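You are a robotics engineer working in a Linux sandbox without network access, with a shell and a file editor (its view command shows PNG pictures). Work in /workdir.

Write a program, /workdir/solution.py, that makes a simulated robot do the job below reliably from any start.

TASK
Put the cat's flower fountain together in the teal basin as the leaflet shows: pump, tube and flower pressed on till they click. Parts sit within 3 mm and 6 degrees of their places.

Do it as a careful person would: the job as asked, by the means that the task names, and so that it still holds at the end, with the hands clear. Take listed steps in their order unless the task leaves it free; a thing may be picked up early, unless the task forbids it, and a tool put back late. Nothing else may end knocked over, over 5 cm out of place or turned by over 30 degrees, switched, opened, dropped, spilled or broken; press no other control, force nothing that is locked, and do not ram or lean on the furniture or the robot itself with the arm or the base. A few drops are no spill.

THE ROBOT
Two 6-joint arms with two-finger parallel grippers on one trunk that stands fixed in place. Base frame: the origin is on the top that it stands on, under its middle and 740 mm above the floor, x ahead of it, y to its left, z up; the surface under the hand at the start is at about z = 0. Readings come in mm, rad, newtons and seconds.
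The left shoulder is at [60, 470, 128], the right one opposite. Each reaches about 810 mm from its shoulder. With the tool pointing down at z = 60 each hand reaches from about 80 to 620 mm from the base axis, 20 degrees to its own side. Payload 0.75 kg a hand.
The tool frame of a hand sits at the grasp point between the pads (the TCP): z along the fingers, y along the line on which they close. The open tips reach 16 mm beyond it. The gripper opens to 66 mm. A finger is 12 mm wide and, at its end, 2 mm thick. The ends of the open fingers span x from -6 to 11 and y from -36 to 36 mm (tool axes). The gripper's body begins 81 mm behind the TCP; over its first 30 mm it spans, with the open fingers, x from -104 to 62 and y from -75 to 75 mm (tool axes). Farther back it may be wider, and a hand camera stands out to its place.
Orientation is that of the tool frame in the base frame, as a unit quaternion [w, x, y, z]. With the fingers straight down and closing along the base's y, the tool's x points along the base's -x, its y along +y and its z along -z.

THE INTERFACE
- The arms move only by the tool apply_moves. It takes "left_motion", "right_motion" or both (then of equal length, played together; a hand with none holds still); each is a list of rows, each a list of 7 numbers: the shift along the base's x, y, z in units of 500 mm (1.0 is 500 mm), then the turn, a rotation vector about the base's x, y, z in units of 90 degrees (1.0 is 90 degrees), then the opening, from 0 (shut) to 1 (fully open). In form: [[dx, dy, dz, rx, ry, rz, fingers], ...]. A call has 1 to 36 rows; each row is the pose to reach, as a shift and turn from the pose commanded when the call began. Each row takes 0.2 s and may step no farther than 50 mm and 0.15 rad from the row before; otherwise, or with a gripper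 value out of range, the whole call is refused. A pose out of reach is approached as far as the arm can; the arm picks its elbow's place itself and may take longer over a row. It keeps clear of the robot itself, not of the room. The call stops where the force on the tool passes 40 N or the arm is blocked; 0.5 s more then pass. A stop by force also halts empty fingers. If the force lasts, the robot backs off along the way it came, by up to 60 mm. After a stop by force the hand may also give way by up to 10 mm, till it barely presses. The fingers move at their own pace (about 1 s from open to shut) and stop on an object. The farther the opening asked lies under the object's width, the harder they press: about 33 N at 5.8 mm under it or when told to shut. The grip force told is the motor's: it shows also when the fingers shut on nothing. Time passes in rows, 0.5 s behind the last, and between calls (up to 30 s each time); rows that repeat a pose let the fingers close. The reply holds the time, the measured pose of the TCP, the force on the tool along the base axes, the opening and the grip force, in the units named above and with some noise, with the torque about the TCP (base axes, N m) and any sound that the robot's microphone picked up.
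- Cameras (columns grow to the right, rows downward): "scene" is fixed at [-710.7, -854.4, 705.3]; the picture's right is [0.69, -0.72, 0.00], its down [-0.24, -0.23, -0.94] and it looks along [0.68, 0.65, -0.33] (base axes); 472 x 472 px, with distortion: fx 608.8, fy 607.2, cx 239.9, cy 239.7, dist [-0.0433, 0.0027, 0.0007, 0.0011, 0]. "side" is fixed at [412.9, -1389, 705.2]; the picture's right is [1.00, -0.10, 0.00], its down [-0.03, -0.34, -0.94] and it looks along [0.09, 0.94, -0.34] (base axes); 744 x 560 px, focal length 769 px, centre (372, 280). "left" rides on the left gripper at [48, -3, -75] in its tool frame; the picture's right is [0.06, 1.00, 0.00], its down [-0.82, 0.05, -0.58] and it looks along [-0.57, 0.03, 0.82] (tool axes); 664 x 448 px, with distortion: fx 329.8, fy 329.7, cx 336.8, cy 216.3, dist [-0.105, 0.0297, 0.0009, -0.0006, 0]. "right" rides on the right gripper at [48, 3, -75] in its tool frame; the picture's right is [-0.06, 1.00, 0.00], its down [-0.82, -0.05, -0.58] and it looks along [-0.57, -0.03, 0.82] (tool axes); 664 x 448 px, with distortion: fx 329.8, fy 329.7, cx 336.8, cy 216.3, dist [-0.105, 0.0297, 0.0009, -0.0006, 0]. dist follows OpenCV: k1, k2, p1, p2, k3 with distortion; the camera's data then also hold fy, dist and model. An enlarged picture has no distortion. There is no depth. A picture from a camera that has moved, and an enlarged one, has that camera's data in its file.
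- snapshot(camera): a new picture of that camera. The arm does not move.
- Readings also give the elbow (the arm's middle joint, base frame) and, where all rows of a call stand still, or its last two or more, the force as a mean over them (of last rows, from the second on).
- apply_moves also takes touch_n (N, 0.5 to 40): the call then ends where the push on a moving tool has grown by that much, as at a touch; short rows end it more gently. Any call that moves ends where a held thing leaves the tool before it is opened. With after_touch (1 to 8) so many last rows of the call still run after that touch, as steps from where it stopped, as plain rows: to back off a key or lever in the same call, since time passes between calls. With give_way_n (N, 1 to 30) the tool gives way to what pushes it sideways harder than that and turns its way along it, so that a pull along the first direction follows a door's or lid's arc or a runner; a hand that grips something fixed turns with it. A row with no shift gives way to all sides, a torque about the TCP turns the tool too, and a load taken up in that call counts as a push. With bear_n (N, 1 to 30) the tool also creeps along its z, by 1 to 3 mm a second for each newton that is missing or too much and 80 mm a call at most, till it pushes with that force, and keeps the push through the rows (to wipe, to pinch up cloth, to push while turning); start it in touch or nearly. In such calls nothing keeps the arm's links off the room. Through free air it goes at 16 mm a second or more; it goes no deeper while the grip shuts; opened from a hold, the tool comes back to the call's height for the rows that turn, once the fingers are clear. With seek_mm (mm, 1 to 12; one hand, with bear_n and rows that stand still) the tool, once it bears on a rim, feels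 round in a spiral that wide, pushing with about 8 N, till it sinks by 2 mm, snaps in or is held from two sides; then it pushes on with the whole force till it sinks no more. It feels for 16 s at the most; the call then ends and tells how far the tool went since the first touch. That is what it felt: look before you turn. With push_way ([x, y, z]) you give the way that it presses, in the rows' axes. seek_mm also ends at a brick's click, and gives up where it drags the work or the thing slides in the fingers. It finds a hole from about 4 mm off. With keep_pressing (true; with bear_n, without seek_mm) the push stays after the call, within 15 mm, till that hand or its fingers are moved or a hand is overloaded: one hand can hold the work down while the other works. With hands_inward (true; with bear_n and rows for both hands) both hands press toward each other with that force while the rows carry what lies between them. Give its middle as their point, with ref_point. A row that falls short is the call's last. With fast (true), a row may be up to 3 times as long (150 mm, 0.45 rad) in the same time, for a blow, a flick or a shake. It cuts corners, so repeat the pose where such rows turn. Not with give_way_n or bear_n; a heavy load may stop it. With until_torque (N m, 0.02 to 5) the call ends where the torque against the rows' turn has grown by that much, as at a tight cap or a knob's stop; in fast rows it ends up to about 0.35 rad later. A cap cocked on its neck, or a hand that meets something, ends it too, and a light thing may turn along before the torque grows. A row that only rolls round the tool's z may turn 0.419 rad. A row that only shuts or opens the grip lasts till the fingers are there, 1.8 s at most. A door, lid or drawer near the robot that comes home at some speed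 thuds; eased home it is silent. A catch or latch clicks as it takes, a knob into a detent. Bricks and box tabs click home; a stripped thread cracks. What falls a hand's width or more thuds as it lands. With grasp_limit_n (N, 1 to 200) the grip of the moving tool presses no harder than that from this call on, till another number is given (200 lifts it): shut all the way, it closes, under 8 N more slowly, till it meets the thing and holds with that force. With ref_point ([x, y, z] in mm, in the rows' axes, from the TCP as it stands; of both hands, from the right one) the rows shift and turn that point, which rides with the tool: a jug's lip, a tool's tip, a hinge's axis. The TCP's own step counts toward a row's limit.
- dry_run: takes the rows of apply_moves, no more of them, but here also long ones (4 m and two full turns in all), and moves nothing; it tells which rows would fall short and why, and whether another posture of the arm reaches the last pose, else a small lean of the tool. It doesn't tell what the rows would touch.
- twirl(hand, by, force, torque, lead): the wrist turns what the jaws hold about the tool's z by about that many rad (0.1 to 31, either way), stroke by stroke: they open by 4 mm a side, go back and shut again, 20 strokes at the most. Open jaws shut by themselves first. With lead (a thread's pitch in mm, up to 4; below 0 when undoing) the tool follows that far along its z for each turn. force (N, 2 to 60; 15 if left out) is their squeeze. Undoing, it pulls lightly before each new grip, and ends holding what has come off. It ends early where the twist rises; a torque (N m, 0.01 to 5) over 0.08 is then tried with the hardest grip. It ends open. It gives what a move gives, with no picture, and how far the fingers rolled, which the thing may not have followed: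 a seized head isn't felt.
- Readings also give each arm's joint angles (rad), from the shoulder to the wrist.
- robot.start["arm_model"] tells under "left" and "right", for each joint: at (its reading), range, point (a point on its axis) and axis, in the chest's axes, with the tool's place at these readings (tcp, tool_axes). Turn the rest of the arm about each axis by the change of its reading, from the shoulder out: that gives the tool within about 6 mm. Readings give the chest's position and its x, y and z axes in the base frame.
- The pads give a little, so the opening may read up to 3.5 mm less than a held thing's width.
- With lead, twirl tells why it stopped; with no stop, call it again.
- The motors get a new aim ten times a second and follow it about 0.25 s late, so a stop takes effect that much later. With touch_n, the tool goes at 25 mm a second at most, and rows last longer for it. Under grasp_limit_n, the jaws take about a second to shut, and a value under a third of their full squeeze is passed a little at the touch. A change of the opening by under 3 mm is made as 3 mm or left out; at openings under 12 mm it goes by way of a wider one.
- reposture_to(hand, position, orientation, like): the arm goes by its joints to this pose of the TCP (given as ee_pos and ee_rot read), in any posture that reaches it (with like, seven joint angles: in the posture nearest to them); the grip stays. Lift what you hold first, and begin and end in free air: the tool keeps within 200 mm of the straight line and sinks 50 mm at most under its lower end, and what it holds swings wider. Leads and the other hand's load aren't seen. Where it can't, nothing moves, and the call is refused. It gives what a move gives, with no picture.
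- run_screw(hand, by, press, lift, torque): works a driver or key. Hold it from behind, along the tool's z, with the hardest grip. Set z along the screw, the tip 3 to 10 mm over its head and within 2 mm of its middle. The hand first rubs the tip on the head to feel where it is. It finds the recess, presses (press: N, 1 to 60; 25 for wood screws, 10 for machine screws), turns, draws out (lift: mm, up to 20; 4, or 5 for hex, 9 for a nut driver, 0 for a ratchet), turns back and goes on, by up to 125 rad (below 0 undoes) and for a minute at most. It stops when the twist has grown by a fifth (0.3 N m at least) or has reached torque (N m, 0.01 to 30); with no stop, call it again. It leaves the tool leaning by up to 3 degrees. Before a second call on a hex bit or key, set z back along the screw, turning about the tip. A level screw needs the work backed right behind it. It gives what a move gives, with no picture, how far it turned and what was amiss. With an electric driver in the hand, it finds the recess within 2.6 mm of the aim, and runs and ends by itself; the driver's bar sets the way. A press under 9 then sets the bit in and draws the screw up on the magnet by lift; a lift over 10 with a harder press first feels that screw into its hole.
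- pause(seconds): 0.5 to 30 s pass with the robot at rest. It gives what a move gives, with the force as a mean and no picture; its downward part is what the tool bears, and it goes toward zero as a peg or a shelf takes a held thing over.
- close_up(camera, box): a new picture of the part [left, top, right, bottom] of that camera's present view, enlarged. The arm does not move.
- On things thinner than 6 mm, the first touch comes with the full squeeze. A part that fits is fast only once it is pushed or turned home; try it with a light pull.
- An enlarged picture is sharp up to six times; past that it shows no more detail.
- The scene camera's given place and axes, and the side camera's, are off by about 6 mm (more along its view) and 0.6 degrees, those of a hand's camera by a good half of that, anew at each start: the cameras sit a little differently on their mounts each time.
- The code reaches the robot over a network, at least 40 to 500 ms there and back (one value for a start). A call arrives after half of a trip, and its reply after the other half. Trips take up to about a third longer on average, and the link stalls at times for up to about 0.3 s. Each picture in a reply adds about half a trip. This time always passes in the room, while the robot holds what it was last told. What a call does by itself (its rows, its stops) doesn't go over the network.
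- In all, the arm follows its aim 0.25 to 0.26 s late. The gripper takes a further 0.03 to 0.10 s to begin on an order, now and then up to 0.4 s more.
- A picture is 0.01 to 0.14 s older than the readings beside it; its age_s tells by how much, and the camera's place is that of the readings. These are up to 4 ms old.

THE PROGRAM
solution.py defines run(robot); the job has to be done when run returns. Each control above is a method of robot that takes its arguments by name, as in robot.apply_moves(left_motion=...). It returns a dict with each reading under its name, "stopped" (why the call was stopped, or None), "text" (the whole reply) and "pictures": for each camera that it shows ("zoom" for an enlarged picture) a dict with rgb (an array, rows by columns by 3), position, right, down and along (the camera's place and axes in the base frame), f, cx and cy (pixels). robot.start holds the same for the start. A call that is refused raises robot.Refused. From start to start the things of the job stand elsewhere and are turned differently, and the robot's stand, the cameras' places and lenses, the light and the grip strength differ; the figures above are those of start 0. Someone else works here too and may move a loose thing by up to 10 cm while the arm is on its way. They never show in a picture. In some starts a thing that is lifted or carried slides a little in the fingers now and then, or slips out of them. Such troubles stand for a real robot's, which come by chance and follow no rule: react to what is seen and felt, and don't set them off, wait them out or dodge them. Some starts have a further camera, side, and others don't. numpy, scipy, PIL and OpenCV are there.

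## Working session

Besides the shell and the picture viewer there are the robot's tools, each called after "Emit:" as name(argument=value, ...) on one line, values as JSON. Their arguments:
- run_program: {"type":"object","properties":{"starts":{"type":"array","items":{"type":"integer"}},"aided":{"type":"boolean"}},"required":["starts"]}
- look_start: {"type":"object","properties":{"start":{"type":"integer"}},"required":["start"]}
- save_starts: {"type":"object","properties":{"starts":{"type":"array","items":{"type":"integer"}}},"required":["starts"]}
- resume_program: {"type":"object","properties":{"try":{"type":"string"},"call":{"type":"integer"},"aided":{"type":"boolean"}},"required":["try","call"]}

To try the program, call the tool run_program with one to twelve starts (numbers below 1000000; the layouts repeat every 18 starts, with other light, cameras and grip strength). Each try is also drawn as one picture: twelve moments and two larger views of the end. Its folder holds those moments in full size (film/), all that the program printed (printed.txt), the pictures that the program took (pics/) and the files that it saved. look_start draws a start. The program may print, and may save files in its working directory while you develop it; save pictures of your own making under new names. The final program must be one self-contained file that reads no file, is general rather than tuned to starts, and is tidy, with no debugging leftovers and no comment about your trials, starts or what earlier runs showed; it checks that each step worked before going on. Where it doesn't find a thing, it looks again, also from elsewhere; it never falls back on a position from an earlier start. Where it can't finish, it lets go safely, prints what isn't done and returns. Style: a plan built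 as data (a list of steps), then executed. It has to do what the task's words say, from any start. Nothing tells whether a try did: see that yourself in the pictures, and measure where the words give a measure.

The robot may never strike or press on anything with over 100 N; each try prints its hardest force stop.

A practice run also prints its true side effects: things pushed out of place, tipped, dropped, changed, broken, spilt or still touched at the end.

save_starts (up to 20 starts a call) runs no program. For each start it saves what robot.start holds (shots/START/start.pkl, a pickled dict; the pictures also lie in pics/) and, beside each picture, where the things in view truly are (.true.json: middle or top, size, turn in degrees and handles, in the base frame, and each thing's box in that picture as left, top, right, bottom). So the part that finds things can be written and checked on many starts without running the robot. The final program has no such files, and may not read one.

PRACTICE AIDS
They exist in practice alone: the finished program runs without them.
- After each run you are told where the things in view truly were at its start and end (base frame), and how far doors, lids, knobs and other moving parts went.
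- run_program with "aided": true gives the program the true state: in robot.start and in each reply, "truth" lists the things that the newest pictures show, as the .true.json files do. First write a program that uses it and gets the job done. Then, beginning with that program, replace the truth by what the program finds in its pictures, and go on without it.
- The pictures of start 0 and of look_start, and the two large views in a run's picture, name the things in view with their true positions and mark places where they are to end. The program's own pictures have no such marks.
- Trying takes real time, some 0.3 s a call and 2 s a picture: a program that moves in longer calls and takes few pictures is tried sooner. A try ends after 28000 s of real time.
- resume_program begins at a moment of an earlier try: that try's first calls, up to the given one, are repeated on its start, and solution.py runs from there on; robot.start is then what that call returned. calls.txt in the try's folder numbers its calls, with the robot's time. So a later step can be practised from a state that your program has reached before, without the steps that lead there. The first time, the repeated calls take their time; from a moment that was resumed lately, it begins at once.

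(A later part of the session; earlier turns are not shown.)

```bash
cd /workdir && cat dev/p0_head.py dev/p1_shapes.py dev/p2_view.py
```

```text
"""Assemble the cat's flower fountain with two arms, guided by the hand cameras."""
from collections import namedtuple

import cv2
import numpy as np
from scipy.spatial.transform import Rotation

X, Y, Z = np.eye(3)
DOWN = np.diag([-1.0, 1.0, -1.0])   # tool axes with the fingers straight down


# ---------------------------------------------------------------- geometry

def unit(v):
    return v / np.linalg.norm(v, axis=-1, keepdims=True)


def turn(rotvec):
    return Rotation.from_rotvec(rotvec).as_matrix()


def rotvec(matrix):
    return Rotation.from_matrix(matrix).as_rotvec()


def swing(a, b):
    """The shortest turn that takes direction a to direction b."""
    axis = np.cross(a, b)
    return turn(axis / max(np.linalg.norm(axis), 1e-12) * angle(a, b))


def angle(a, b):
    return np.arctan2(np.linalg.norm(np.cross(a, b)), a @ b)


def across(v, axis):
    """The part of v at right angles to the axis."""
    return v - (v @ axis) * axis


class Pose(namedtuple("Pose", "p R")):
    """A place in mm and a set of axes (the columns of R)."""

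    def at(self, points):
        return np.asarray(points, float) @ self.R.T + self.p

    def local(self, points):
        return (np.asarray(points, float) - self.p) @ self.R

    def __mul__(self, other):
        return Pose(self.at(other.p), self.R @ other.R)

    def inv(self):
        return Pose(-self.p @ self.R, self.R.T)

    def shifted(self, by):
        return Pose(self.p + by, self.R)

    @property
    def axis(self):
        return self.R[:, 2]


# ---------------------------------------------------------------- the parts' shapes

def circle(radius, z, x=0.0, y=0.0, lobes=0.0):
    """Points round a level circle; with lobes, round eight petals that deep."""
    a = np.linspace(0, 2 * np.pi, int(20 * radius) + 1)
    r = radius - lobes * (1 - np.abs(np.cos(4 * a)))
    return np.c_[x + r * np.cos(a), y + r * np.sin(a), np.full(len(a), z)]


def line(a, b):
    return np.linspace(a, b, int(3 * np.linalg.norm(np.subtract(a, b))) + 2)


class Shape:
    """A turned part and the edges that show on it.

    section: its outline as (radius, height); curves: its edges as rows of close points;
    walls: (radius, bottom, top) of its cylinders; repeat: how often it looks the same
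    in a full turn, 0 if always.
    """

    def __init__(self, section, curves, walls=(), repeat=0):
        self.section = np.array(section, float)
        self.curves, self.walls, self.repeat = curves, walls, repeat
        self.radius, self.height = self.section.max(axis=0)

    def edges(self, eye, gap):
        """Points on the edges seen from the eye (own axes), their tangents and edge numbers."""
        points, tangents = [], []
        for curve in self.curves:
            stride = int(np.clip(gap * 3, 1, max(len(curve) // 6, 1)))
            pick = np.arange(stride // 2, len(curve) - 1, stride)
            points.append(curve[pick])
            tangents.append(unit(curve[pick + 1] - curve[np.maximum(pick - 1, 0)]))
        for r, z0, z1 in self.walls:
            away = np.hypot(eye[0], eye[1])
            n = max(2, int((z1 - z0) / gap * away / np.linalg.norm(eye))) if away > 1.2 * r else 0
            z = z0 + (np.arange(n) + 0.5) * (z1 - z0) / max(n, 1)
            for side in (-1, 1):
                a = np.arctan2(eye[1], eye[0]) + side * np.arccos(min(1, r / max(away, 1e-6)))
                points.append(np.c_[np.full(n, r * np.cos(a)), np.full(n, r * np.sin(a)), z])
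                tangents.append(np.tile(Z, (n, 1)))
        number = np.concatenate([np.full(len(p), i) for i, p in enumerate(points)])
        points, tangents = np.vstack(points), np.vstack(tangents)
        free = ~self.hides(points, eye, 2.5)
        return points[free], tangents[free], number[free]

    def hides(self, points, eye, skin=0.5):
        """Whether the part stands between each point and the eye (own axes)."""
        ray = eye - points
        reach = np.linalg.norm(ray, axis=1)
        ray = ray / reach[:, None]
        dd = ray[:, 0] ** 2 + ray[:, 1] ** 2
        pd = points[:, 0] * ray[:, 0] + points[:, 1] * ray[:, 1]
        pp = points[:, 0] ** 2 + points[:, 1] ** 2
        hit = np.zeros(len(points), bool)
        with np.errstate(divide="ignore", invalid="ignore"):
            for (r0, z0), (r1, z1) in zip(self.section, self.section[1:]):
                if z0 == z1:
                    t = (z0 - points[:, 2]) / ray[:, 2]
                    rr = pp + 2 * pd * t + dd * t * t
                    hit |= (t > 0.2 * skin) & (t < reach) & ((rr - r0 * r0) * (rr - r1 * r1) <= 0)
                    continue
                slope = (r1 - r0) / (z1 - z0)
                u, v = r0 + slope * (points[:, 2] - z0), slope * ray[:, 2]
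                a, b, c = dd - v * v, pd - u * v, pp - u * u
                root = np.sqrt(b * b - a * c)
                for t in ((-b - root) / a, (-b + root) / a):
                    z = points[:, 2] + t * ray[:, 2]
                    hit |= (t > 0.2 * skin) & (t < reach) & ((z - z0) * (z - z1) <= 0)
        return hit


RING = 42.5   # how far the dish's two pod rings lie from its middle
SHAPES = {
    "basin": Shape(
        [(0, 0), (80, 0), (80, 60.5), (78.5, 62), (75.5, 62), (74, 60.5), (74, 3.7), (22.7, 3.7),
         (22.7, 10.3), (20.8, 10.3), (19.5, 9), (19.5, 3.7), (0, 3.7)],
        [circle(80, 0), circle(80, 60.5), circle(74, 60.5), circle(74, 3.7), circle(22.7, 10.3),
         circle(20.8, 10.3), circle(19.5, 9), circle(19.5, 3.7)],
        [(80, 0, 60.5)]),
    "pump": Shape(
        [(0, 0), (18.2, 0), (19, 0.8), (19, 28.5), (17.5, 30), (5, 30), (5, 42.5), (3.5, 44), (0, 44)],
        [circle(19, 0.8), circle(19, 28.5), circle(5, 42.5)]
        + [circle(19.1, z + side) for z in (11.5, 15.5, 19.5) for side in (-0.8, 0.8)],
        [(19, 0.8, 28.5), (5, 30, 42.5)]),
    "collar": Shape(
        [(21.2, 0), (28, 0), (28, 21.5), (27.5, 22), (21.2, 22), (19.7, 20.5), (19.7, 1.5), (21.2, 0)],
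        [circle(28, 0), circle(28, 21.5), circle(21.2, 22), circle(19.7, 20.5), circle(19.7, 1.5)],
        [(28, 0, 21.5)]),
    "tube": Shape(
        [(5.35, 0), (8.5, 0), (8.5, 67), (7.5, 68), (6.2, 68), (5.35, 67.2), (5.35, 0)],
        [circle(8.5, 0), circle(8.5, 67), circle(5.35, 67.2)],
        [(8.5, 0, 67)]),
    "dish": Shape(
        [(9.2, 0), (72.3, 0), (72.3, 16), (80, 16), (80, 18.3), (69.4, 18.3), (69.4, 3), (13.9, 3),
         (13.9, 20), (9.2, 20), (9.2, 0)],
        [circle(80, 18.3), circle(69.4, 18.3), circle(69.4, 3), circle(72.3, 0), circle(13.9, 20),
         circle(9.2, 20)] + [circle(r, 6, x) for x in (-RING, RING) for r in (21.2, 23.7)],
        [(13.9, 3, 20), (72.3, 0, 16)], repeat=2),
    "pod": Shape(
        [(0, 0), (19.3, 0), (20, 0.7), (20, 13), (19, 14), (0, 14)],
        [circle(20, 0.7), circle(20, 3.8), circle(20, 10), circle(20, 13)],
        [(20, 0.7, 13)]),
    "disc": Shape(
        [(9.4, 0), (69, 0), (69, 3), (80, 3), (80, 5.6), (79.3, 6.2), (14.9, 6.2), (14.9, 26), (9.4, 26),
         (9.4, 0)],
        [circle(80, 5.6), circle(14.9, 26), circle(9.4, 26)]
        + [circle(2.6, 6.2, 63 * np.cos(a), 63 * np.sin(a)) for a in np.arange(24) * np.pi / 12],
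        [(14.9, 6.2, 26)], repeat=24),
    "flower": Shape(
        [(8.7, 0), (13, 0), (13, 15), (25, 15), (23, 17.9), (11, 17.9), (11, 27.8), (7, 32), (0, 32)],
        [circle(11, 17.9), circle(11, 27.8), circle(7.05, 32), circle(29.2, 15.8, lobes=6.3),
         circle(28.2, 17.9, lobes=6.05)],
        [(11, 17.9, 27.8)], repeat=8),
}

TIP = np.array([2.5, 0.0, 16.0])   # the middle between the fingertips, in tool axes


class Fingers:
    """The two fingers as the hand's own camera sees them, at a given opening."""

    def __init__(self, width):
        outer, top, under = np.array([(7.4, 1.9, 16), (7.4, 0, 16), (-2.5, 0, 16)])
        back, belly = np.array([(0.198, 0.443, -1), (-0.359, 0.101, -1)])
        lines = [line(outer + back, outer + 36 * back), line(top - X, under + X),
                 line(under + 2 * belly, under + 40 * belly)]
        knuckle, root = outer + 40 * back, under + 75 * belly
        corners = [under, top, outer, knuckle, knuckle + (3, 20, 0), knuckle + (3, 90, 0), root + 110 * Y, root]
        border = np.vstack([np.linspace(a, b, 12) for a, b in zip(corners, corners[1:] + corners[:1])])
        sides = [np.array([1, side, 1]) for side in (-1, 1)]
        self.curves = [(c + Y * width / 2) * side for side in sides for c in lines]
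        self.borders = [(border + Y * width / 2) * side for side in sides]

    def edges(self, eye, gap):
        picks = [c[::2] for c in self.curves]
        return (np.vstack(picks), np.vstack([np.tile(unit(c[1] - c[0]), (len(c), 1)) for c in picks]),
                np.concatenate([np.full(len(c), i) for i, c in enumerate(picks)]))

    def cover(self, view, tool):
        """Mark the part of the picture that the fingers fill."""
        margin = int(4 + 2.0 * view.scale(tool.p))
        for border in self.borders:
            polygon = [np.clip(view.project(tool.at(border)), -20000, 20000).astype(np.int32)]
            cv2.fillPoly(view.covered, polygon, 1)
            cv2.polylines(view.covered, polygon, True, 1, margin)


# ---------------------------------------------------------------- pictures and edge fitting

def camera_pose(pic):
    axes = np.array([pic["right"], pic["down"], pic["along"]], float).T
    return Pose(np.array(pic["position"], float), Rotation.from_matrix(axes).as_matrix())


class View:
    """A picture with its camera, and the things known to block its sight."""

    def __init__(self, pic, camera=None):
        self.camera = camera or camera_pose(pic)
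        self.rgb = np.asarray(pic["rgb"])[:, :, :3]
        self.size = np.array(self.rgb.shape[1::-1])
        self.f = np.array([pic["f"], pic.get("fy") or pic["f"]], float)
        self.centre = np.array([pic["cx"], pic["cy"]], float) - 0.5
        dist = pic.get("dist")
        self.dist = np.zeros(4) if dist is None else np.array(dist, float)[:4]
        self.tone = np.log(self.rgb.astype(np.float32) + 25) * 100
        self.covered = np.zeros(self.rgb.shape[:2], np.uint8)
        self.blockers = []
        self.maps = {}

    def project(self, points):
        v = self.camera.local(points)
        depth = np.maximum(v[..., 2], 1e-3)
        x, y = v[..., 0] / depth, v[..., 1] / depth
        k1, k2, p1, p2 = self.dist
        rr = np.minimum(x * x + y * y, 4)
        gain = 1 + k1 * rr + k2 * rr * rr
        u = x * gain + 2 * p1 * x * y + p2 * (rr + 2 * x * x)
        w = y * gain + p1 * (rr + 2 * y * y) + 2 * p2 * x * y
        return np.stack([u, w], axis=-1) * self.f + self.centre

    def ray(self, pixels):
        matrix = np.array([[self.f[0], 0, self.centre[0]], [0, self.f[1], self.centre[1]], [0, 0, 1]])
        xy = cv2.undistortPoints(np.array(pixels, float).reshape(-1, 1, 2), matrix, self.dist)[:, 0]
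        return unit(np.c_[xy, np.ones(len(xy))] @ self.camera.R.T)

    def scale(self, point):
        """Pixels per mm at a point."""
        return self.f[0] / max(self.camera.local(point)[2], 30.0)

    def shows(self, pixels):
        inside = ((pixels > 3) & (pixels < self.size - 4)).all(axis=-1)
        return inside & (self.read(self.covered, pixels) == 0)

    def read(self, image, pixels):
        index = np.clip(np.rint(pixels), 0, self.size - 1).astype(int)
        return image[index[..., 1], index[..., 0]]

    def blocked(self, points):
        hidden = np.zeros(len(points), bool)
        for shape, pose in self.blockers:
            hidden |= shape.hides(pose.local(points), pose.local(self.camera.p))
        return hidden

    def outline(self, shape, pose, gap=4.0, anywhere=False):
        """The shape's edge points in sight: own points, pixels, normals and edge numbers."""
        gap = max(gap / self.scale(pose.p), 0.5)
        own, tangents, number = shape.edges(pose.local(self.camera.p), gap)
        points = pose.at(own)
        pixels = self.project(points)
        along = self.project(pose.at(own + 0.05 * tangents)) - pixels
        normals = np.c_[along[:, 1], -along[:, 0]] / (np.linalg.norm(along, axis=1)[:, None] + 1e-12)
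        keep = (anywhere | self.shows(pixels)) & ~self.blocked(points)
        return own[keep], pixels[keep], normals[keep], number[keep]

    def contrast(self, pixels, normals, reach):
        """Edge strength along each normal, in half-pixel steps out to either side."""
        steps = np.arange(-2 * reach - 6, 2 * reach + 7) / 2
        side = np.c_[-normals[:, 1], normals[:, 0]]
        total = 0
        for k in (-2, -1, 0, 1, 2):
            grid = (pixels + k * side)[:, None] + steps[None, :, None] * normals[:, None]
            total = total + cv2.remap(self.tone, grid.astype(np.float32), None, cv2.INTER_LINEAR,
                                      borderMode=cv2.BORDER_REPLICATE) / 5
        slope = cv2.sepFilter2D(total, -1, SLOPE, np.ones(1, np.float32))
        return steps[5:-5], np.sqrt((slope[:, 5:-5] ** 2).mean(axis=2))

    def nearest_edges(self, pixels, normals, spread):
        """For each point the offset of the likeliest edge along its normal, and its clearness."""
        steps, strength = self.contrast(pixels, normals, int(np.ceil(2.5 * spread)))
        left, mid, right = strength[:, :-2], strength[:, 1:-1], strength[:, 2:]
        clear = np.where((mid >= left) & (mid > right), mid ** 2 / (mid ** 2 + FAINT ** 2), 0)
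        best = np.argmax(clear * np.exp(-0.5 * (steps[1:-1] / spread) ** 2), axis=1)
        rows = np.arange(len(best))
        a, b, c = left[rows, best], mid[rows, best], right[rows, best]
        fine = np.clip(0.5 * (a - c) / np.minimum(a - 2 * b + c, -1e-6), -0.5, 0.5)
        return steps[1:-1][best] + 0.5 * fine, clear[rows, best]


_taps = np.arange(-5, 6) / 2
SLOPE = (_taps * np.exp(-0.5 * (_taps / 0.7) ** 2)).astype(np.float32)
SLOPE /= SLOPE @ _taps.astype(np.float32)
FAINT = 3.0   # the edge strength that counts half

Fit = namedtuple("Fit", "pose score seen doubt")


def refine(views, shape, pose, loose, prior=None, spread=2.0):
    """Fit a shape's edges to the pictures.

    loose: how far the prior pose may be off, along and about its own axes (mm, degrees).
    """
    prior = prior or pose
    stiff = 1 / np.r_[loose[:3], np.radians(loose[3:])]
    frame = np.kron(np.eye(2), prior.R.T) * stiff[:, None]
    for span in np.r_[np.geomspace(spread, 0.3, 6), 0.3, 0.3]:
        rows, misses, weights, agree, seen = [], [], [], [], 0.0
        for view in views:
            own, pixels, normals, _ = view.outline(shape, pose)
            if len(own) < 6:
                continue
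            scale = view.scale(pose.p)
            width = max(span * scale, 0.9)
            offset, clear = view.nearest_edges(pixels, normals, width)
            arm = own @ pose.R.T
            grad = np.stack([((view.project(arm + pose.p + 0.01 * e) - pixels) * normals).sum(1) / 0.01
                             for e in np.eye(3)], axis=1)
            noise = max(0.35, 0.1 * scale) * np.sqrt(max(len(own), 30) / 30)
            rows.append(np.c_[grad, np.cross(arm, grad)] / width)
            misses.append(offset / width)
            weights.append(clear * (width / noise) ** 2)
            agree.append(clear * np.exp(-0.5 * (offset / max(0.9, 0.35 * scale)) ** 2))
            seen = max(seen, len(own) * max(4 / scale, 0.5))
        if not rows:
            return Fit(pose, 0.0, 0.0, np.inf)
        rows, misses, weights = np.vstack(rows), np.concatenate(misses), np.concatenate(weights)
        back = np.r_[prior.p - pose.p, rotvec(prior.R @ pose.R.T)]
        step = np.zeros(6)
        for _ in range(4):
            w = weights / (1 + ((misses - rows @ step) / 0.8) ** 2) ** 2
            info = rows.T @ (rows * w[:, None]) + frame.T @ frame
            step = np.linalg.solve(info, rows.T @ (w * misses) + frame.T @ frame @ back)
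        pose = Pose(pose.p + step[:3], turn(step[3:]) @ pose.R)
    doubt = np.sqrt(np.diag(np.linalg.inv(info)))
    return Fit(pose, float(np.concatenate(agree).mean()), seen, doubt)


def edge_maps(view, slack):
    """For eight directions: how clear an edge lies within slack pixels of each pixel."""
    if slack not in view.maps:
        smooth = cv2.GaussianBlur(view.tone, (0, 0), 0.9)
        gx, gy = (cv2.Sobel(smooth, -1, i, 1 - i, scale=1 / 8) for i in (1, 0))
        xx, xy, yy = (gx * gx).mean(2), (gx * gy).mean(2), (gy * gy).mean(2)
        disc = cv2.getStructuringElement(cv2.MORPH_ELLIPSE, (2 * slack + 1,) * 2)
        maps = []
        for a in np.arange(8) * np.pi / 4:
            power = np.maximum((xx - yy) * np.cos(a) + 2 * xy * np.sin(a) - 0.6 * (xx + yy), 0) * 2.5
            clear = (power / (power + (1.5 * FAINT) ** 2)).astype(np.float32)
            maps.append(cv2.GaussianBlur(cv2.dilate(clear, disc), (0, 0), 0.5 + 0.5 * slack))
        view.maps[slack] = np.stack(maps)
    return view.maps[slack]


def match(view, shape, pose, shifts, step):
    """How well the edges agree when the shape is moved by each of the shifts."""
    own, _, normals, _ = view.outline(shape, pose, gap=5.0, anywhere=True)
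    if len(own) < 6:
        return np.zeros(len(shifts))
    thin = slice(None, None, len(own) // 160 + 1)
    way = np.rint(np.arctan2(normals[thin, 1], normals[thin, 0]) * 8 / np.pi).astype(int) % 8
    maps = edge_maps(view, int(np.clip(round(0.4 * step * view.scale(pose.p)), 0, 6)))
    pixels = view.project(pose.at(own[thin]) + shifts[:, None])
    index = np.clip(np.rint(pixels), 0, view.size - 1).astype(int)
    shown = view.shows(pixels)
    return (maps[way, index[..., 1], index[..., 0]] * shown).sum(1) / (shown.sum(1) + 0.1 * len(way))


def grid(reach, step):
    axes = [np.arange(-int(r / step), int(r / step) + 1) * step for r in reach]
    return np.stack(np.meshgrid(*axes, indexing="ij"), axis=-1).reshape(-1, 3)


def locate(views, shape, guess, loose, starts=4):
    """Search about the guess, fit from the best few places and keep the best fit."""
    reach = 2.5 * np.array(loose[:3], float)
    step = max(1.0, (np.prod(2 * reach + 1) / 2500) ** (1 / 3))
    shifts = grid(reach, step) @ guess.R.T
    score = sum(match(view, shape, guess, shifts, step) for view in views)
    fits = []
    for _ in range(starts):
        best = shifts[np.argmax(score)]
        score[np.linalg.norm(shifts - best, axis=1) < 2.1 * step] = -1
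        fit = refine(views, shape, guess.shifted(best), loose, guess, spread=step)
        off = guess.local(fit.pose.p) / loose[:3]
        fits.append((fit.score - 0.005 * off @ off, fit))
    return max(fits, key=lambda pair: pair[0])[1]
```

```bash
cd /workdir && cat dev/vt.py dev/kin.py dev/base0.py dev/an3.py dev/mont.py; cat solution.py
```

```text
import sys,pickle,json,glob
sys.path.insert(0,'/workdir/dev')
import numpy as np
np.set_printoptions(suppress=True,linewidth=200,precision=2)
for f in sorted(glob.glob('/workdir/dev/p[0-9]_*.py')): exec(compile(open(f).read(),f,'exec'))
from mont import mont
def draw(view,items,k=1,crop=None):
    im=cv2.resize(view.rgb,None,fx=k,fy=k,interpolation=cv2.INTER_CUBIC)
    allp=[]
    for n,(shape,pose) in enumerate(items):
        own,px,nr,num=view.outline(shape,pose,gap=6)
        allp.append(px)
        for u,v in px: cv2.circle(im,(int(((u+.5)*k-.5)*8),int(((v+.5)*k-.5)*8)),6,[(255,0,0),(255,0,255),(0,255,0)][n%3],-1,cv2.LINE_AA,3)
    if crop is not None and len(np.vstack(allp)):
        a=np.vstack(allp); lo=np.maximum(a.min(0)-crop,0)*k; hi=(a.max(0)+crop)*k
        im=im[int(lo[1]):int(hi[1]),int(lo[0]):int(hi[0])]
    return im
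def truth(s):
    th={}
    for f in sorted(glob.glob(f'/workdir/shots/{s}/pics/*.true.json')):
        for t in json.load(open(f))['things']: th[(t['name'],tuple(t['centre']))]=t
    return list(th.values())
SHORT={'fountain basin':'basin','foam collar':'collar','filter dish':'dish','charcoal pod':'pod','drinking disc':'disc','fountain pump':'pump','riser tube':'tube','flower spout':'flower'}
def tposes(things):
    return [(SHORT[t['name']],Pose(np.array([t['centre'][0],t['centre'][1],t['foot_top_z'][0]],float),turn(Z*np.radians(t['yaw'])))) for t in things if t['name'] in SHORT]
import numpy as np, pickle
from scipy.spatial.transform import Rotation as R
J=[0,1,3,4,5,6]
class Kin:
    def __init__(s,m,chest=np.array([0,0,128.])):
        s.at=np.array(m['at'])[J]; s.pt=np.array(m['point'])[J]+chest; s.ax=np.array(m['axis'])[J]
        s.ax/=np.linalg.norm(s.ax,axis=1)[:,None]
        s.tcp=np.array(m['tcp'])+chest; s.R=R.from_matrix(np.array(m['tool_axes']).T).as_matrix()
    def fk(s,q):
        M=np.eye(3); t=np.zeros(3); P=[];A=[]
        for i in range(6):
            P.append(M@s.pt[i]+t); A.append(M@s.ax[i])
            r=R.from_rotvec(s.ax[i]*(q[i]-s.at[i])).as_matrix()
            t=t+M@(s.pt[i]-r@s.pt[i]); M=M@r
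        p=M@s.tcp+t
        Jm=np.array([np.r_[np.cross(a,p-o),a] for a,o in zip(A,P)]).T
        return p,M@s.R,Jm
    def ik(s,p,Rm,q):
        q=np.array(q,float)
        for _ in range(20):
            a,b,Jm=s.fk(q)
            e=np.r_[p-a,R.from_matrix(Rm@b.T).as_rotvec()]
            q+=np.linalg.solve(Jm,e)
        return q
def rot(q): return R.from_quat([q[1],q[2],q[3],q[0]]).as_matrix()
import pickle
import numpy as np
from scipy.spatial.transform import Rotation as R

def rot(q): return R.from_quat([q[1],q[2],q[3],q[0]])
DOWN=R.from_matrix([[-1,0,0],[0,1,0],[0,0,-1]])
def ori(yaw=0,pitch=0):
    return R.from_euler('z',yaw,degrees=True)*R.from_euler('y',-pitch,degrees=True)*DOWN
class Dev:
    def __init__(s,robot):
        s.r=robot; s.last=robot.start; s.log=[]
        s.cmd={h:(np.array(s.last[h+'_ee_pos']),rot(s.last[h+'_ee_rot'])) for h in ('left','right')}
        s.g={'left':1.,'right':1.}
    def rec(s,tag,r):
        s.log.append((tag,r,{h:(p.copy(),q.as_matrix()) for h,(p,q) in s.cmd.items()})); s.last=r if 'left_ee_pos' in r else s.last
        return r
    def go(s,h,p=None,q=None,g=None,step=30,hold=0,**kw):
        p0,q0=s.cmd[h]
        p=p0 if p is None else np.array(p,float); q=q0 if q is None else q
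        if g is not None: s.g[h]=g
        rv=(q*q0.inv()).as_rotvec()
        n=int(max(1,np.ceil(np.linalg.norm(p-p0)/step),np.ceil(np.linalg.norm(rv)/.14)))
        rows=[[*((p-p0)*i/n/500),*(rv*i/n/(np.pi/2)),s.g[h]] for i in range(1,n+1)]
        rows+=[rows[-1]]*hold
        r=s.r.apply_moves(**{h+'_motion':[[float(v) for v in x] for x in rows]},**kw)
        s.cmd[h]=(p,q)
        s.rec('move',r)
        print(h,'cmd',p.round(1),'err',(np.array(r[h+'_ee_pos'])-p).round(1),'rot',np.degrees((rot(r[h+'_ee_rot'])*q.inv()).as_rotvec()).round(1),'F',r[h+'_contact_force'],'w',r[h+'_width'],r['stopped'])
        return r
    def snap(s,h,tag='snap'): return s.rec(tag,s.r.snapshot(camera=h))
    def zoom(s,h,box,tag='zoom'): return s.rec(tag,s.r.close_up(camera=h,box=box))
    def save(s): pickle.dump(s.log,open('log.pkl','wb'))
from vt import *
from kin import rot,Kin,J
class Rig:
    def __init__(s,items): s.items=items
    def edges(s,eye,gap):
        P=[];T=[];N=[];o=0
        for i,(n,p) in enumerate(s.items):
            a,t,k=SHAPES[n].edges(p.local(eye),gap); a=p.at(a); ok=np.ones(len(a),bool)
            for j,(m,q) in enumerate(s.items):
                if j!=i and m=='basin': ok&=~SHAPES[m].hides(q.local(a),q.local(eye))
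            P.append(a[ok]);T.append((t@p.R.T)[ok]);N.append(k[ok]+100*i)
        return np.vstack(P),np.vstack(T),np.concatenate(N)
def mounts(st):
    M={}
    for h in('left','right'):
        tool=Pose(np.array(st[h+'_ee_pos']),rot(st[h+'_ee_rot'])); nom=tool.inv()*camera_pose(st['pictures'][h])
        f=locate([View(st['pictures'][h],nom)],Fingers(st[h+'_width']),Pose(np.zeros(3),np.eye(3)),np.array([3,2.5,3.5,.2,.2,.2]))
        M[h]=(nom,f.pose.inv()*nom); print(h,f.pose.p,f.score)
    return M
if __name__=='__main__':
  out=[]
  for run,s in(('003_start0',0),('004_start8',8)):
    st=pickle.load(open(f'/workdir/shots/{s}/start.pkl','rb')); log=pickle.load(open(f'/workdir/runs/{run}/log.pkl','rb')); M=mounts(st)
    items=tposes(truth(s)); ims=[]
    for t,r,c in log:
        if t=='move': last=r; continue
        h=list(r['pictures'])[0]
        if h=='zoom' or t=='fing': continue
        tool=camera_pose(r['pictures'][h])*M[h][0].inv(); v=View(r['pictures'][h],tool*M[h][1]); Fingers(66).cover(v,tool)
        o=tool.p*[1,1,0]; rig=Rig([(n,p.shifted(-o)) for n,p in items]); g=Pose(o,np.eye(3))
        f=locate([v],rig,g,np.array([6,6,5,3,3,3.]),starts=3); f=refine([v],rig,f.pose,np.array([20,20,20,9,9,9.]),g)
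        true=g*f.pose.inv()*tool
        print(h,tool.p.round(0),'dp',true.p-tool.p,'drot',np.degrees(rotvec(true.R@tool.R.T)),'%.2f'%f.score)
        out.append((s,h,np.array(last[h+'_joint angles'])[J],tool,true,f.score))
  pickle.dump([(a,b,c,tuple(d),tuple(e),f) for a,b,c,d,e,f in out],open('/tmp/err.pkl','wb'))
import sys,glob
from PIL import Image, ImageDraw
import numpy as np
def mont(ims,out,cols=3,w=500,labels=None):
    ims=[Image.fromarray(i) if isinstance(i,np.ndarray) else i for i in ims]
    h=max(int(i.size[1]*w/i.size[0]) for i in ims)
    W=Image.new('RGB',(cols*w,h*((len(ims)+cols-1)//cols)))
    for k,i in enumerate(ims):
        j=i.convert('RGB').resize((w,int(i.size[1]*w/i.size[0])),Image.LANCZOS)
        if labels: ImageDraw.Draw(j).text((3,3),str(labels[k]),fill=(255,0,255))
        W.paste(j,((k%cols)*w,(k//cols)*h))
    W.save(out)
if __name__=='__main__':
    cols,w=int(sys.argv[1]),int(sys.argv[2]); fs=sys.argv[3:]
    mont([Image.open(f) for f in fs],'/tmp/m.png',cols,w,[f.split('/')[-1] for f in fs])
import numpy as np, pickle
from scipy.spatial.transform import Rotation as R
J=[0,1,3,4,5,6]
class Kin:
    def __init__(s,m,chest=np.array([0,0,128.])):
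        s.at=np.array(m['at'])[J]; s.pt=np.array(m['point'])[J]+chest; s.ax=np.array(m['axis'])[J]
        s.ax/=np.linalg.norm(s.ax,axis=1)[:,None]
        s.tcp=np.array(m['tcp'])+chest; s.R=R.from_matrix(np.array(m['tool_axes']).T).as_matrix()
    def fk(s,q):
        M=np.eye(3); t=np.zeros(3); P=[];A=[]
        for i in range(6):
            P.append(M@s.pt[i]+t); A.append(M@s.ax[i])
            r=R.from_rotvec(s.ax[i]*(q[i]-s.at[i])).as_matrix()
            t=t+M@(s.pt[i]-r@s.pt[i]); M=M@r
        p=M@s.tcp+t
        Jm=np.array([np.r_[np.cross(a,p-o),a] for a,o in zip(A,P)]).T
        return p,M@s.R,Jm
    def ik(s,p,Rm,q):
        q=np.array(q,float)
        for _ in range(20):
            a,b,Jm=s.fk(q)
            e=np.r_[p-a,R.from_matrix(Rm@b.T).as_rotvec()]
            q+=np.linalg.solve(Jm,e)
        return q
import pickle
import numpy as np
from scipy.spatial.transform import Rotation as R

def rot(q): return R.from_quat([q[1],q[2],q[3],q[0]])
DOWN=R.from_matrix([[-1,0,0],[0,1,0],[0,0,-1]])
def ori(yaw=0,pitch=0):
    return R.from_euler('z',yaw,degrees=True)*R.from_euler('y',-pitch,degrees=True)*DOWN
class Dev:
    def __init__(s,robot):
        s.r=robot; s.last=robot.start; s.log=[]
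        s.cmd={h:(np.array(s.last[h+'_ee_pos']),rot(s.last[h+'_ee_rot'])) for h in ('left','right')}
        s.g={'left':1.,'right':1.}
    def rec(s,tag,r):
        s.log.append((tag,r,{h:(p.copy(),q.as_matrix()) for h,(p,q) in s.cmd.items()})); s.last=r if 'left_ee_pos' in r else s.last
        return r
    def go(s,h,p=None,q=None,g=None,step=30,hold=0,**kw):
        p0,q0=s.cmd[h]
        p=p0 if p is None else np.array(p,float); q=q0 if q is None else q
        if g is not None: s.g[h]=g
        rv=(q*q0.inv()).as_rotvec()
        n=int(max(1,np.ceil(np.linalg.norm(p-p0)/step),np.ceil(np.linalg.norm(rv)/.14)))
        rows=[[*((p-p0)*i/n/500),*(rv*i/n/(np.pi/2)),s.g[h]] for i in range(1,n+1)]
        rows+=[rows[-1]]*hold
        r=s.r.apply_moves(**{h+'_motion':[[float(v) for v in x] for x in rows]},**kw)
        s.cmd[h]=(p,q)
        s.rec('move',r)
        print(h,'cmd',p.round(1),'err',(np.array(r[h+'_ee_pos'])-p).round(1),'rot',np.degrees((rot(r[h+'_ee_rot'])*q.inv()).as_rotvec()).round(1),'F',r[h+'_contact_force'],'w',r[h+'_width'],r['stopped'])
        return r
    def snap(s,h,tag='snap'): return s.rec(tag,s.r.snapshot(camera=h))
    def zoom(s,h,box,tag='zoom'): return s.rec(tag,s.r.close_up(camera=h,box=box))
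    def save(s): pickle.dump(s.log,open('log.pkl','wb'))
def run(robot):
    d=Dev(robot); h='left'
    d.go('right',[300,-300,250],ori())
    K=Kin(robot.start['arm_model'][h])
    def raw(rows,**kw):
        r=robot.apply_moves(**{h+'_motion':[[float(v) for v in x] for x in rows]},**kw); d.rec('raw',r); return r
    def show(tag,r,p0):
        print(tag,'dp',(np.array(r[h+'_ee_pos'])-p0).round(1),'rot',np.degrees((rot(r[h+'_ee_rot'])*ori().inv()).as_rotvec()).round(1),'F',r[h+'_contact_force'],'t',r['time_s'],r['stopped'],{k:v for k,v in r.items() if not k.startswith(('left_','right_','chest','left j','truth','text','pictures','stopped','time_s'))})
    for T in (np.array([254,-19,110.]),np.array([189,108,130.])):
        d.go(h,T+[0,0,60],ori())
        rad=T-[60,470,0]; rad[2]=0; rad/=np.linalg.norm(rad); tan=np.array([-rad[1],rad[0],0])
        for name,off,n in (('slant',tan*10+[0,0,30],3),('slant slow',tan*10+[0,0,30],8),('slant+rad',tan*10-rad*8+[0,0,30],5)):
            aim=T.copy()
            for k in range(6):
                rows=[list((aim+off-d.cmd[h][0])*f/500)+[0,0,0,1] for f in (.5,1,1)]+[list((aim+off*(1-i/n)-d.cmd[h][0])/500)+[0,0,0,1] for i in range(1,n+1)]
                r=raw(rows); d.cmd[h]=(aim.copy(),ori()); show(name,r,T); aim=aim+T-np.array(r[h+'_ee_pos'])
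            for k in range(3):
                r=raw([[0,0,-2/500,0,0,0,1],[0,0,-4/500,0,0,0,1]]); d.cmd[h]=(d.cmd[h][0]-[0,0,4],ori()); show('   down',r,T)
    # pressing on the board
    d.go(h,[380,0,140]); T=np.array([380,40,40.])
    for mode in range(3):
        d.go(h,T+[0,0,40],g=0,hold=4); r=d.go(h,T); p0=np.array(r[h+'_ee_pos'])
        r=raw([[0,0,-4*i/500,0,0,0,0] for i in range(1,13)],touch_n=3); show('touch',r,p0); print(r['text'].split('time_s')[0])
        r=raw([[0,0,0,0,0,0,0]]*3); show('still',r,p0)
        if mode==0:
            for k in range(10):
                r=raw([[0,0,-5/500,0,0,0,0],[0,0,-10/500,0,0,0,0]]); show('push',r,p0)
            for k in range(10):
                r=raw([[0,0,5/500,0,0,0,0],[0,0,10/500,0,0,0,0]]); show('back',r,p0)
        if mode==1:
            for f in (10,20,30):
                r=raw([[0,0,0,0,0,0,0]]*15,bear_n=f); show('bear%d'%f,r,p0); print(r['text'].split('time_s')[0])
                r=raw([[0,0,0,0,0,0,0]]*3); show('still',r,p0)
        if mode==2:
            r=raw([[0,0,0,0,0,0,0]]*10,bear_n=15,seek_mm=4); show('seek',r,p0); print(r['text'])
            r=raw([[0,0,0,0,0,0,0]]*3); show('still',r,p0)
        for k in range(4):
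            r=raw([[0,0,10/500,0,0,0,0]]); show('up',r,p0)
        d.cmd[h]=(np.array(r[h+'_ee_pos']),ori())
    d.save()
```

View /workdir/start0/pics/000_scene.png

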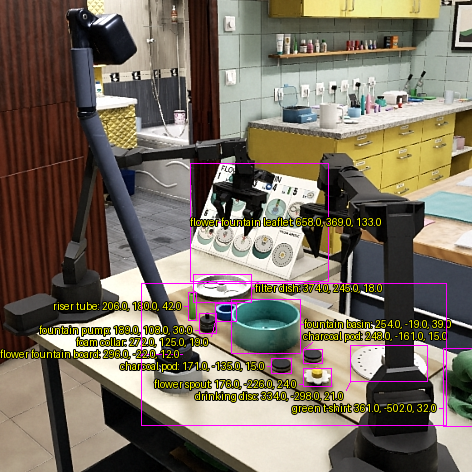

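View /workdir/start0/pics/000_left.png

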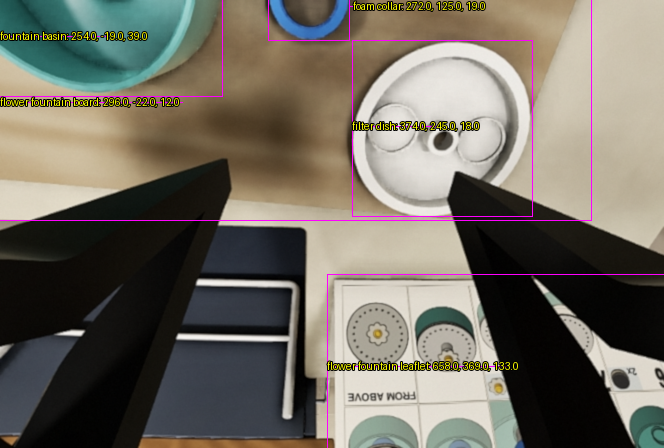

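```bash
cd /workdir && ls runs/*/ runs/004_start8/pics | head -100; python3 -c "
import json
d=json.load(open('shots/0/pics/'+sorted(__import__('os').listdir('shots/0/pics'))[-1]));print(json.dumps(d)[:3000])"; cat dev/exp2.py
```

```text
runs/002_start0/:
calls.txt
film
film.png
pics
printed.txt
solution.py

runs/003_start0/:
calls.txt
film
film.png
log.pkl
pics
printed.txt
solution.py

runs/004_start8/:
calls.txt
film
film.png
log.pkl
pics
printed.txt
solution.py

runs/004_start8/pics:
000_left.json
000_left.png
000_right.json
000_right.png
000_scene.json
000_scene.png
000_side.json
000_side.png
003_zoom.json
003_zoom.png
004_zoom.json
004_zoom.png
005_zoom.json
005_zoom.png
006_zoom.json
006_zoom.png
007_zoom.json
007_zoom.png
008_zoom.json
008_zoom.png
010_zoom.json
010_zoom.png
011_zoom.json
011_zoom.png
012_zoom.json
012_zoom.png
013_zoom.json
013_zoom.png
014_zoom.json
014_zoom.png
015_zoom.json
015_zoom.png
016_zoom.json
016_zoom.png
017_zoom.json
017_zoom.png
018_zoom.json
018_zoom.png
019_zoom.json
019_zoom.png
022_left.json
022_left.png
023_zoom.json
023_zoom.png
025_left.json
025_left.png
026_zoom.json
026_zoom.png
028_left.json
028_left.png
029_zoom.json
029_zoom.png
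032_left.json
032_left.png
033_zoom.json
033_zoom.png
035_left.json
035_left.png
036_zoom.json
036_zoom.png
038_left.json
038_left.png
039_zoom.json
039_zoom.png
042_left.json
042_left.png
043_zoom.json
043_zoom.png
045_left.json
045_left.png
046_zoom.json
046_zoom.png
048_left.json
{"time_s": 0.0, "things": [{"name": "fountain basin", "centre": [254.0, -19.0, 39.0], "size": [160.0, 160.0, 62.0], "yaw": -94.0, "tilt": 0, "foot_top_z": [8.0, 70.0], "box": [181, 333, 267, 397]}, {"name": "foam collar", "centre": [272.0, 125.0, 19.0], "size": [56.0, 56.0, 22.0], "yaw": -94.0, "tilt": 0, "foot_top_z": [8.0, 30.0]}, {"name": "filter dish", "centre": [374.0, 245.0, 18.0], "size": [160.0, 160.0, 20.0], "yaw": -94.0, "tilt": 0, "foot_top_z": [8.0, 28.0], "box": [253, 303, 324, 336]}, {"name": "charcoal pod", "centre": [171.0, -135.0, 15.0], "size": [40.0, 40.0, 14.0], "yaw": -94.0, "tilt": 0, "foot_top_z": [8.0, 22.0], "box": [162, 398, 185, 415]}, {"name": "charcoal pod", "centre": [248.0, -161.0, 15.0], "size": [40.0, 40.0, 14.0], "yaw": -94.0, "tilt": 0, "foot_top_z": [8.0, 22.0], "box": [203, 403, 226, 420]}, {"name": "drinking disc", "centre": [334.0, -298.0, 21.0], "size": [160.0, 160.0, 26.0], "yaw": -94.0, "tilt": 0, "foot_top_z": [8.0, 34.0], "box": [210, 427, 310, 479]}, {"name": "fountain pump", "centre": [189.0, 108.0, 30.0], "size": [38.0, 38.0, 44.0], "yaw": -94.0, "tilt": 0, "foot_top_z": [8.0, 52.0], "box": [189, 332, 204, 342]}, {"name": "riser tube", "centre": [206.0, 180.0, 42.0], "size": [17.0, 17.0, 68.0], "yaw": -94.0, "tilt": 0, "foot_top_z": [8.0, 76.0], "box": [205, 307, 215, 336]}, {"name": "flower spout", "centre": [176.0, -226.0, 24.0], "size": [54.0, 54.0, 32.0], "yaw": -94.0, "tilt": 0, "foot_top_z": [8.0, 40.0], "box": [150, 417, 185, 440]}, {"name":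 "flower fountain board", "centre": [296.0, -22.0, 12.0], "size": [716.0, 300.0, 24.0], "yaw": -94.0, "tilt": 0, "foot_top_z": [0.0, 24.0], "box": [116, 309, 330, 492]}, {"name": "green t-shirt", "centre": [361.0, -502.0, 32.0], "corners": [[405.0, -403.0, 2.0], [261.0, -573.0, 4.0], [310.0, -603.0, 4.0], [478.0, -455.0, 8.0]], "top_z": 111.0, "own_corners": [[365.0, -581.0, 1.0], [357.0, -509.0, 1.0], [459.0, -453.0, 1.0], [284.0, -557.0, 1.0]], "lies_open": 0.2, "neck": [383.0, -418.0, 5.0], "box": [201, 462, 356, 560]}, {"name": "flower fountain leaflet", "centre": [658.0, 369.0, 133.0], "size": [420.0, 193.0, 265.0], "yaw": -90.0, "tilt": 0, "foot_top_z": [0.0, 265.0], "box": [360, 178, 459, 339]}]}
def proj(pic,P):
    v=np.array(P)-pic['position']; x=v@pic['right']/(v@pic['along']); y=v@pic['down']/(v@pic['along'])
    k=pic.get('dist',[0,0]); r2=x*x+y*y; s=1+k[0]*r2+k[1]*r2*r2
    return pic['cx']+pic['f']*x*s,pic['cy']+pic['f']*y*s,pic['f']/(v@pic['along'])
def run(robot):
    d=Dev(robot)
    T={}
    for t in robot.start['truth']: T.setdefault(t['name'],[]).append(np.array(t['centre']))
    d.go('left',[300,300,280],ori()); d.go('right',[330,-150,300],ori())
    sizes={'fountain basin':190,'foam collar':90,'filter dish':190,'charcoal pod':70,'drinking disc':190,'fountain pump':80,'riser tube':100,'flower spout':80}
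    for cam in ('scene','side'):
        pic=robot.start['pictures'][cam]
        for n,sz in sizes.items():
            u,v,s=proj(pic,T[n][0]); w=max(sz*s/2,40); H,W=pic['rgb'].shape[:2]
            a=w*max(1,W/H)
            d.zoom(cam,[int(u-a),int(v-w),int(u+a),int(v+w)],n)
    for h,names in (('left',['filter dish','riser tube','fountain pump','foam collar','fountain basin']),('right',['drinking disc','flower spout','charcoal pod'])):
        for n in names:
            P=T[n][0]
            for dx,z,pit in ((0,130 if n!='riser tube' else 150,0),(-50 if P[0]>200 else -20,120,0),(40,135,-20)):
                d.go(h,[P[0]+dx,P[1],z],ori(0,pit))
                r=d.snap(h,n); pic=r['pictures'][h]
                u,v,s=proj(pic,P); w=(45 if sizes[n]>150 else sizes[n]*.5)*s+12; a=w*664/448
                u=np.clip(u,a,664-a); v=np.clip(v,w,448-w)
                d.zoom(h,[int(u-a),int(v-w),int(u+a),int(v+w)],n)
        if h=='left': d.go(h,[254,-19,200]); d.go('left',[300,300,280],ori())
    d.save()
```

```bash
cd /workdir && python3 dev/mont.py 4 450 $(ls runs/004_start8/pics/*_zoom.png | tail -24 | head -24) && cp /tmp/m.png /tmp/m1.png; ls runs/002_start0/pics
```

```text
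000_left.json
000_left.png
000_right.json
000_right.png
000_scene.json
000_scene.png
000_side.json
000_side.png
001_zoom.json
001_zoom.png
002_zoom.json
002_zoom.png
003_zoom.json
003_zoom.png
004_zoom.json
004_zoom.png
005_zoom.json
005_zoom.png
006_zoom.json
006_zoom.png
007_zoom.json
007_zoom.png
009_left.json
009_left.png
010_zoom.json
010_zoom.png
013_left.json
013_left.png
014_zoom.json
014_zoom.png
015_zoom.json
015_zoom.png
```

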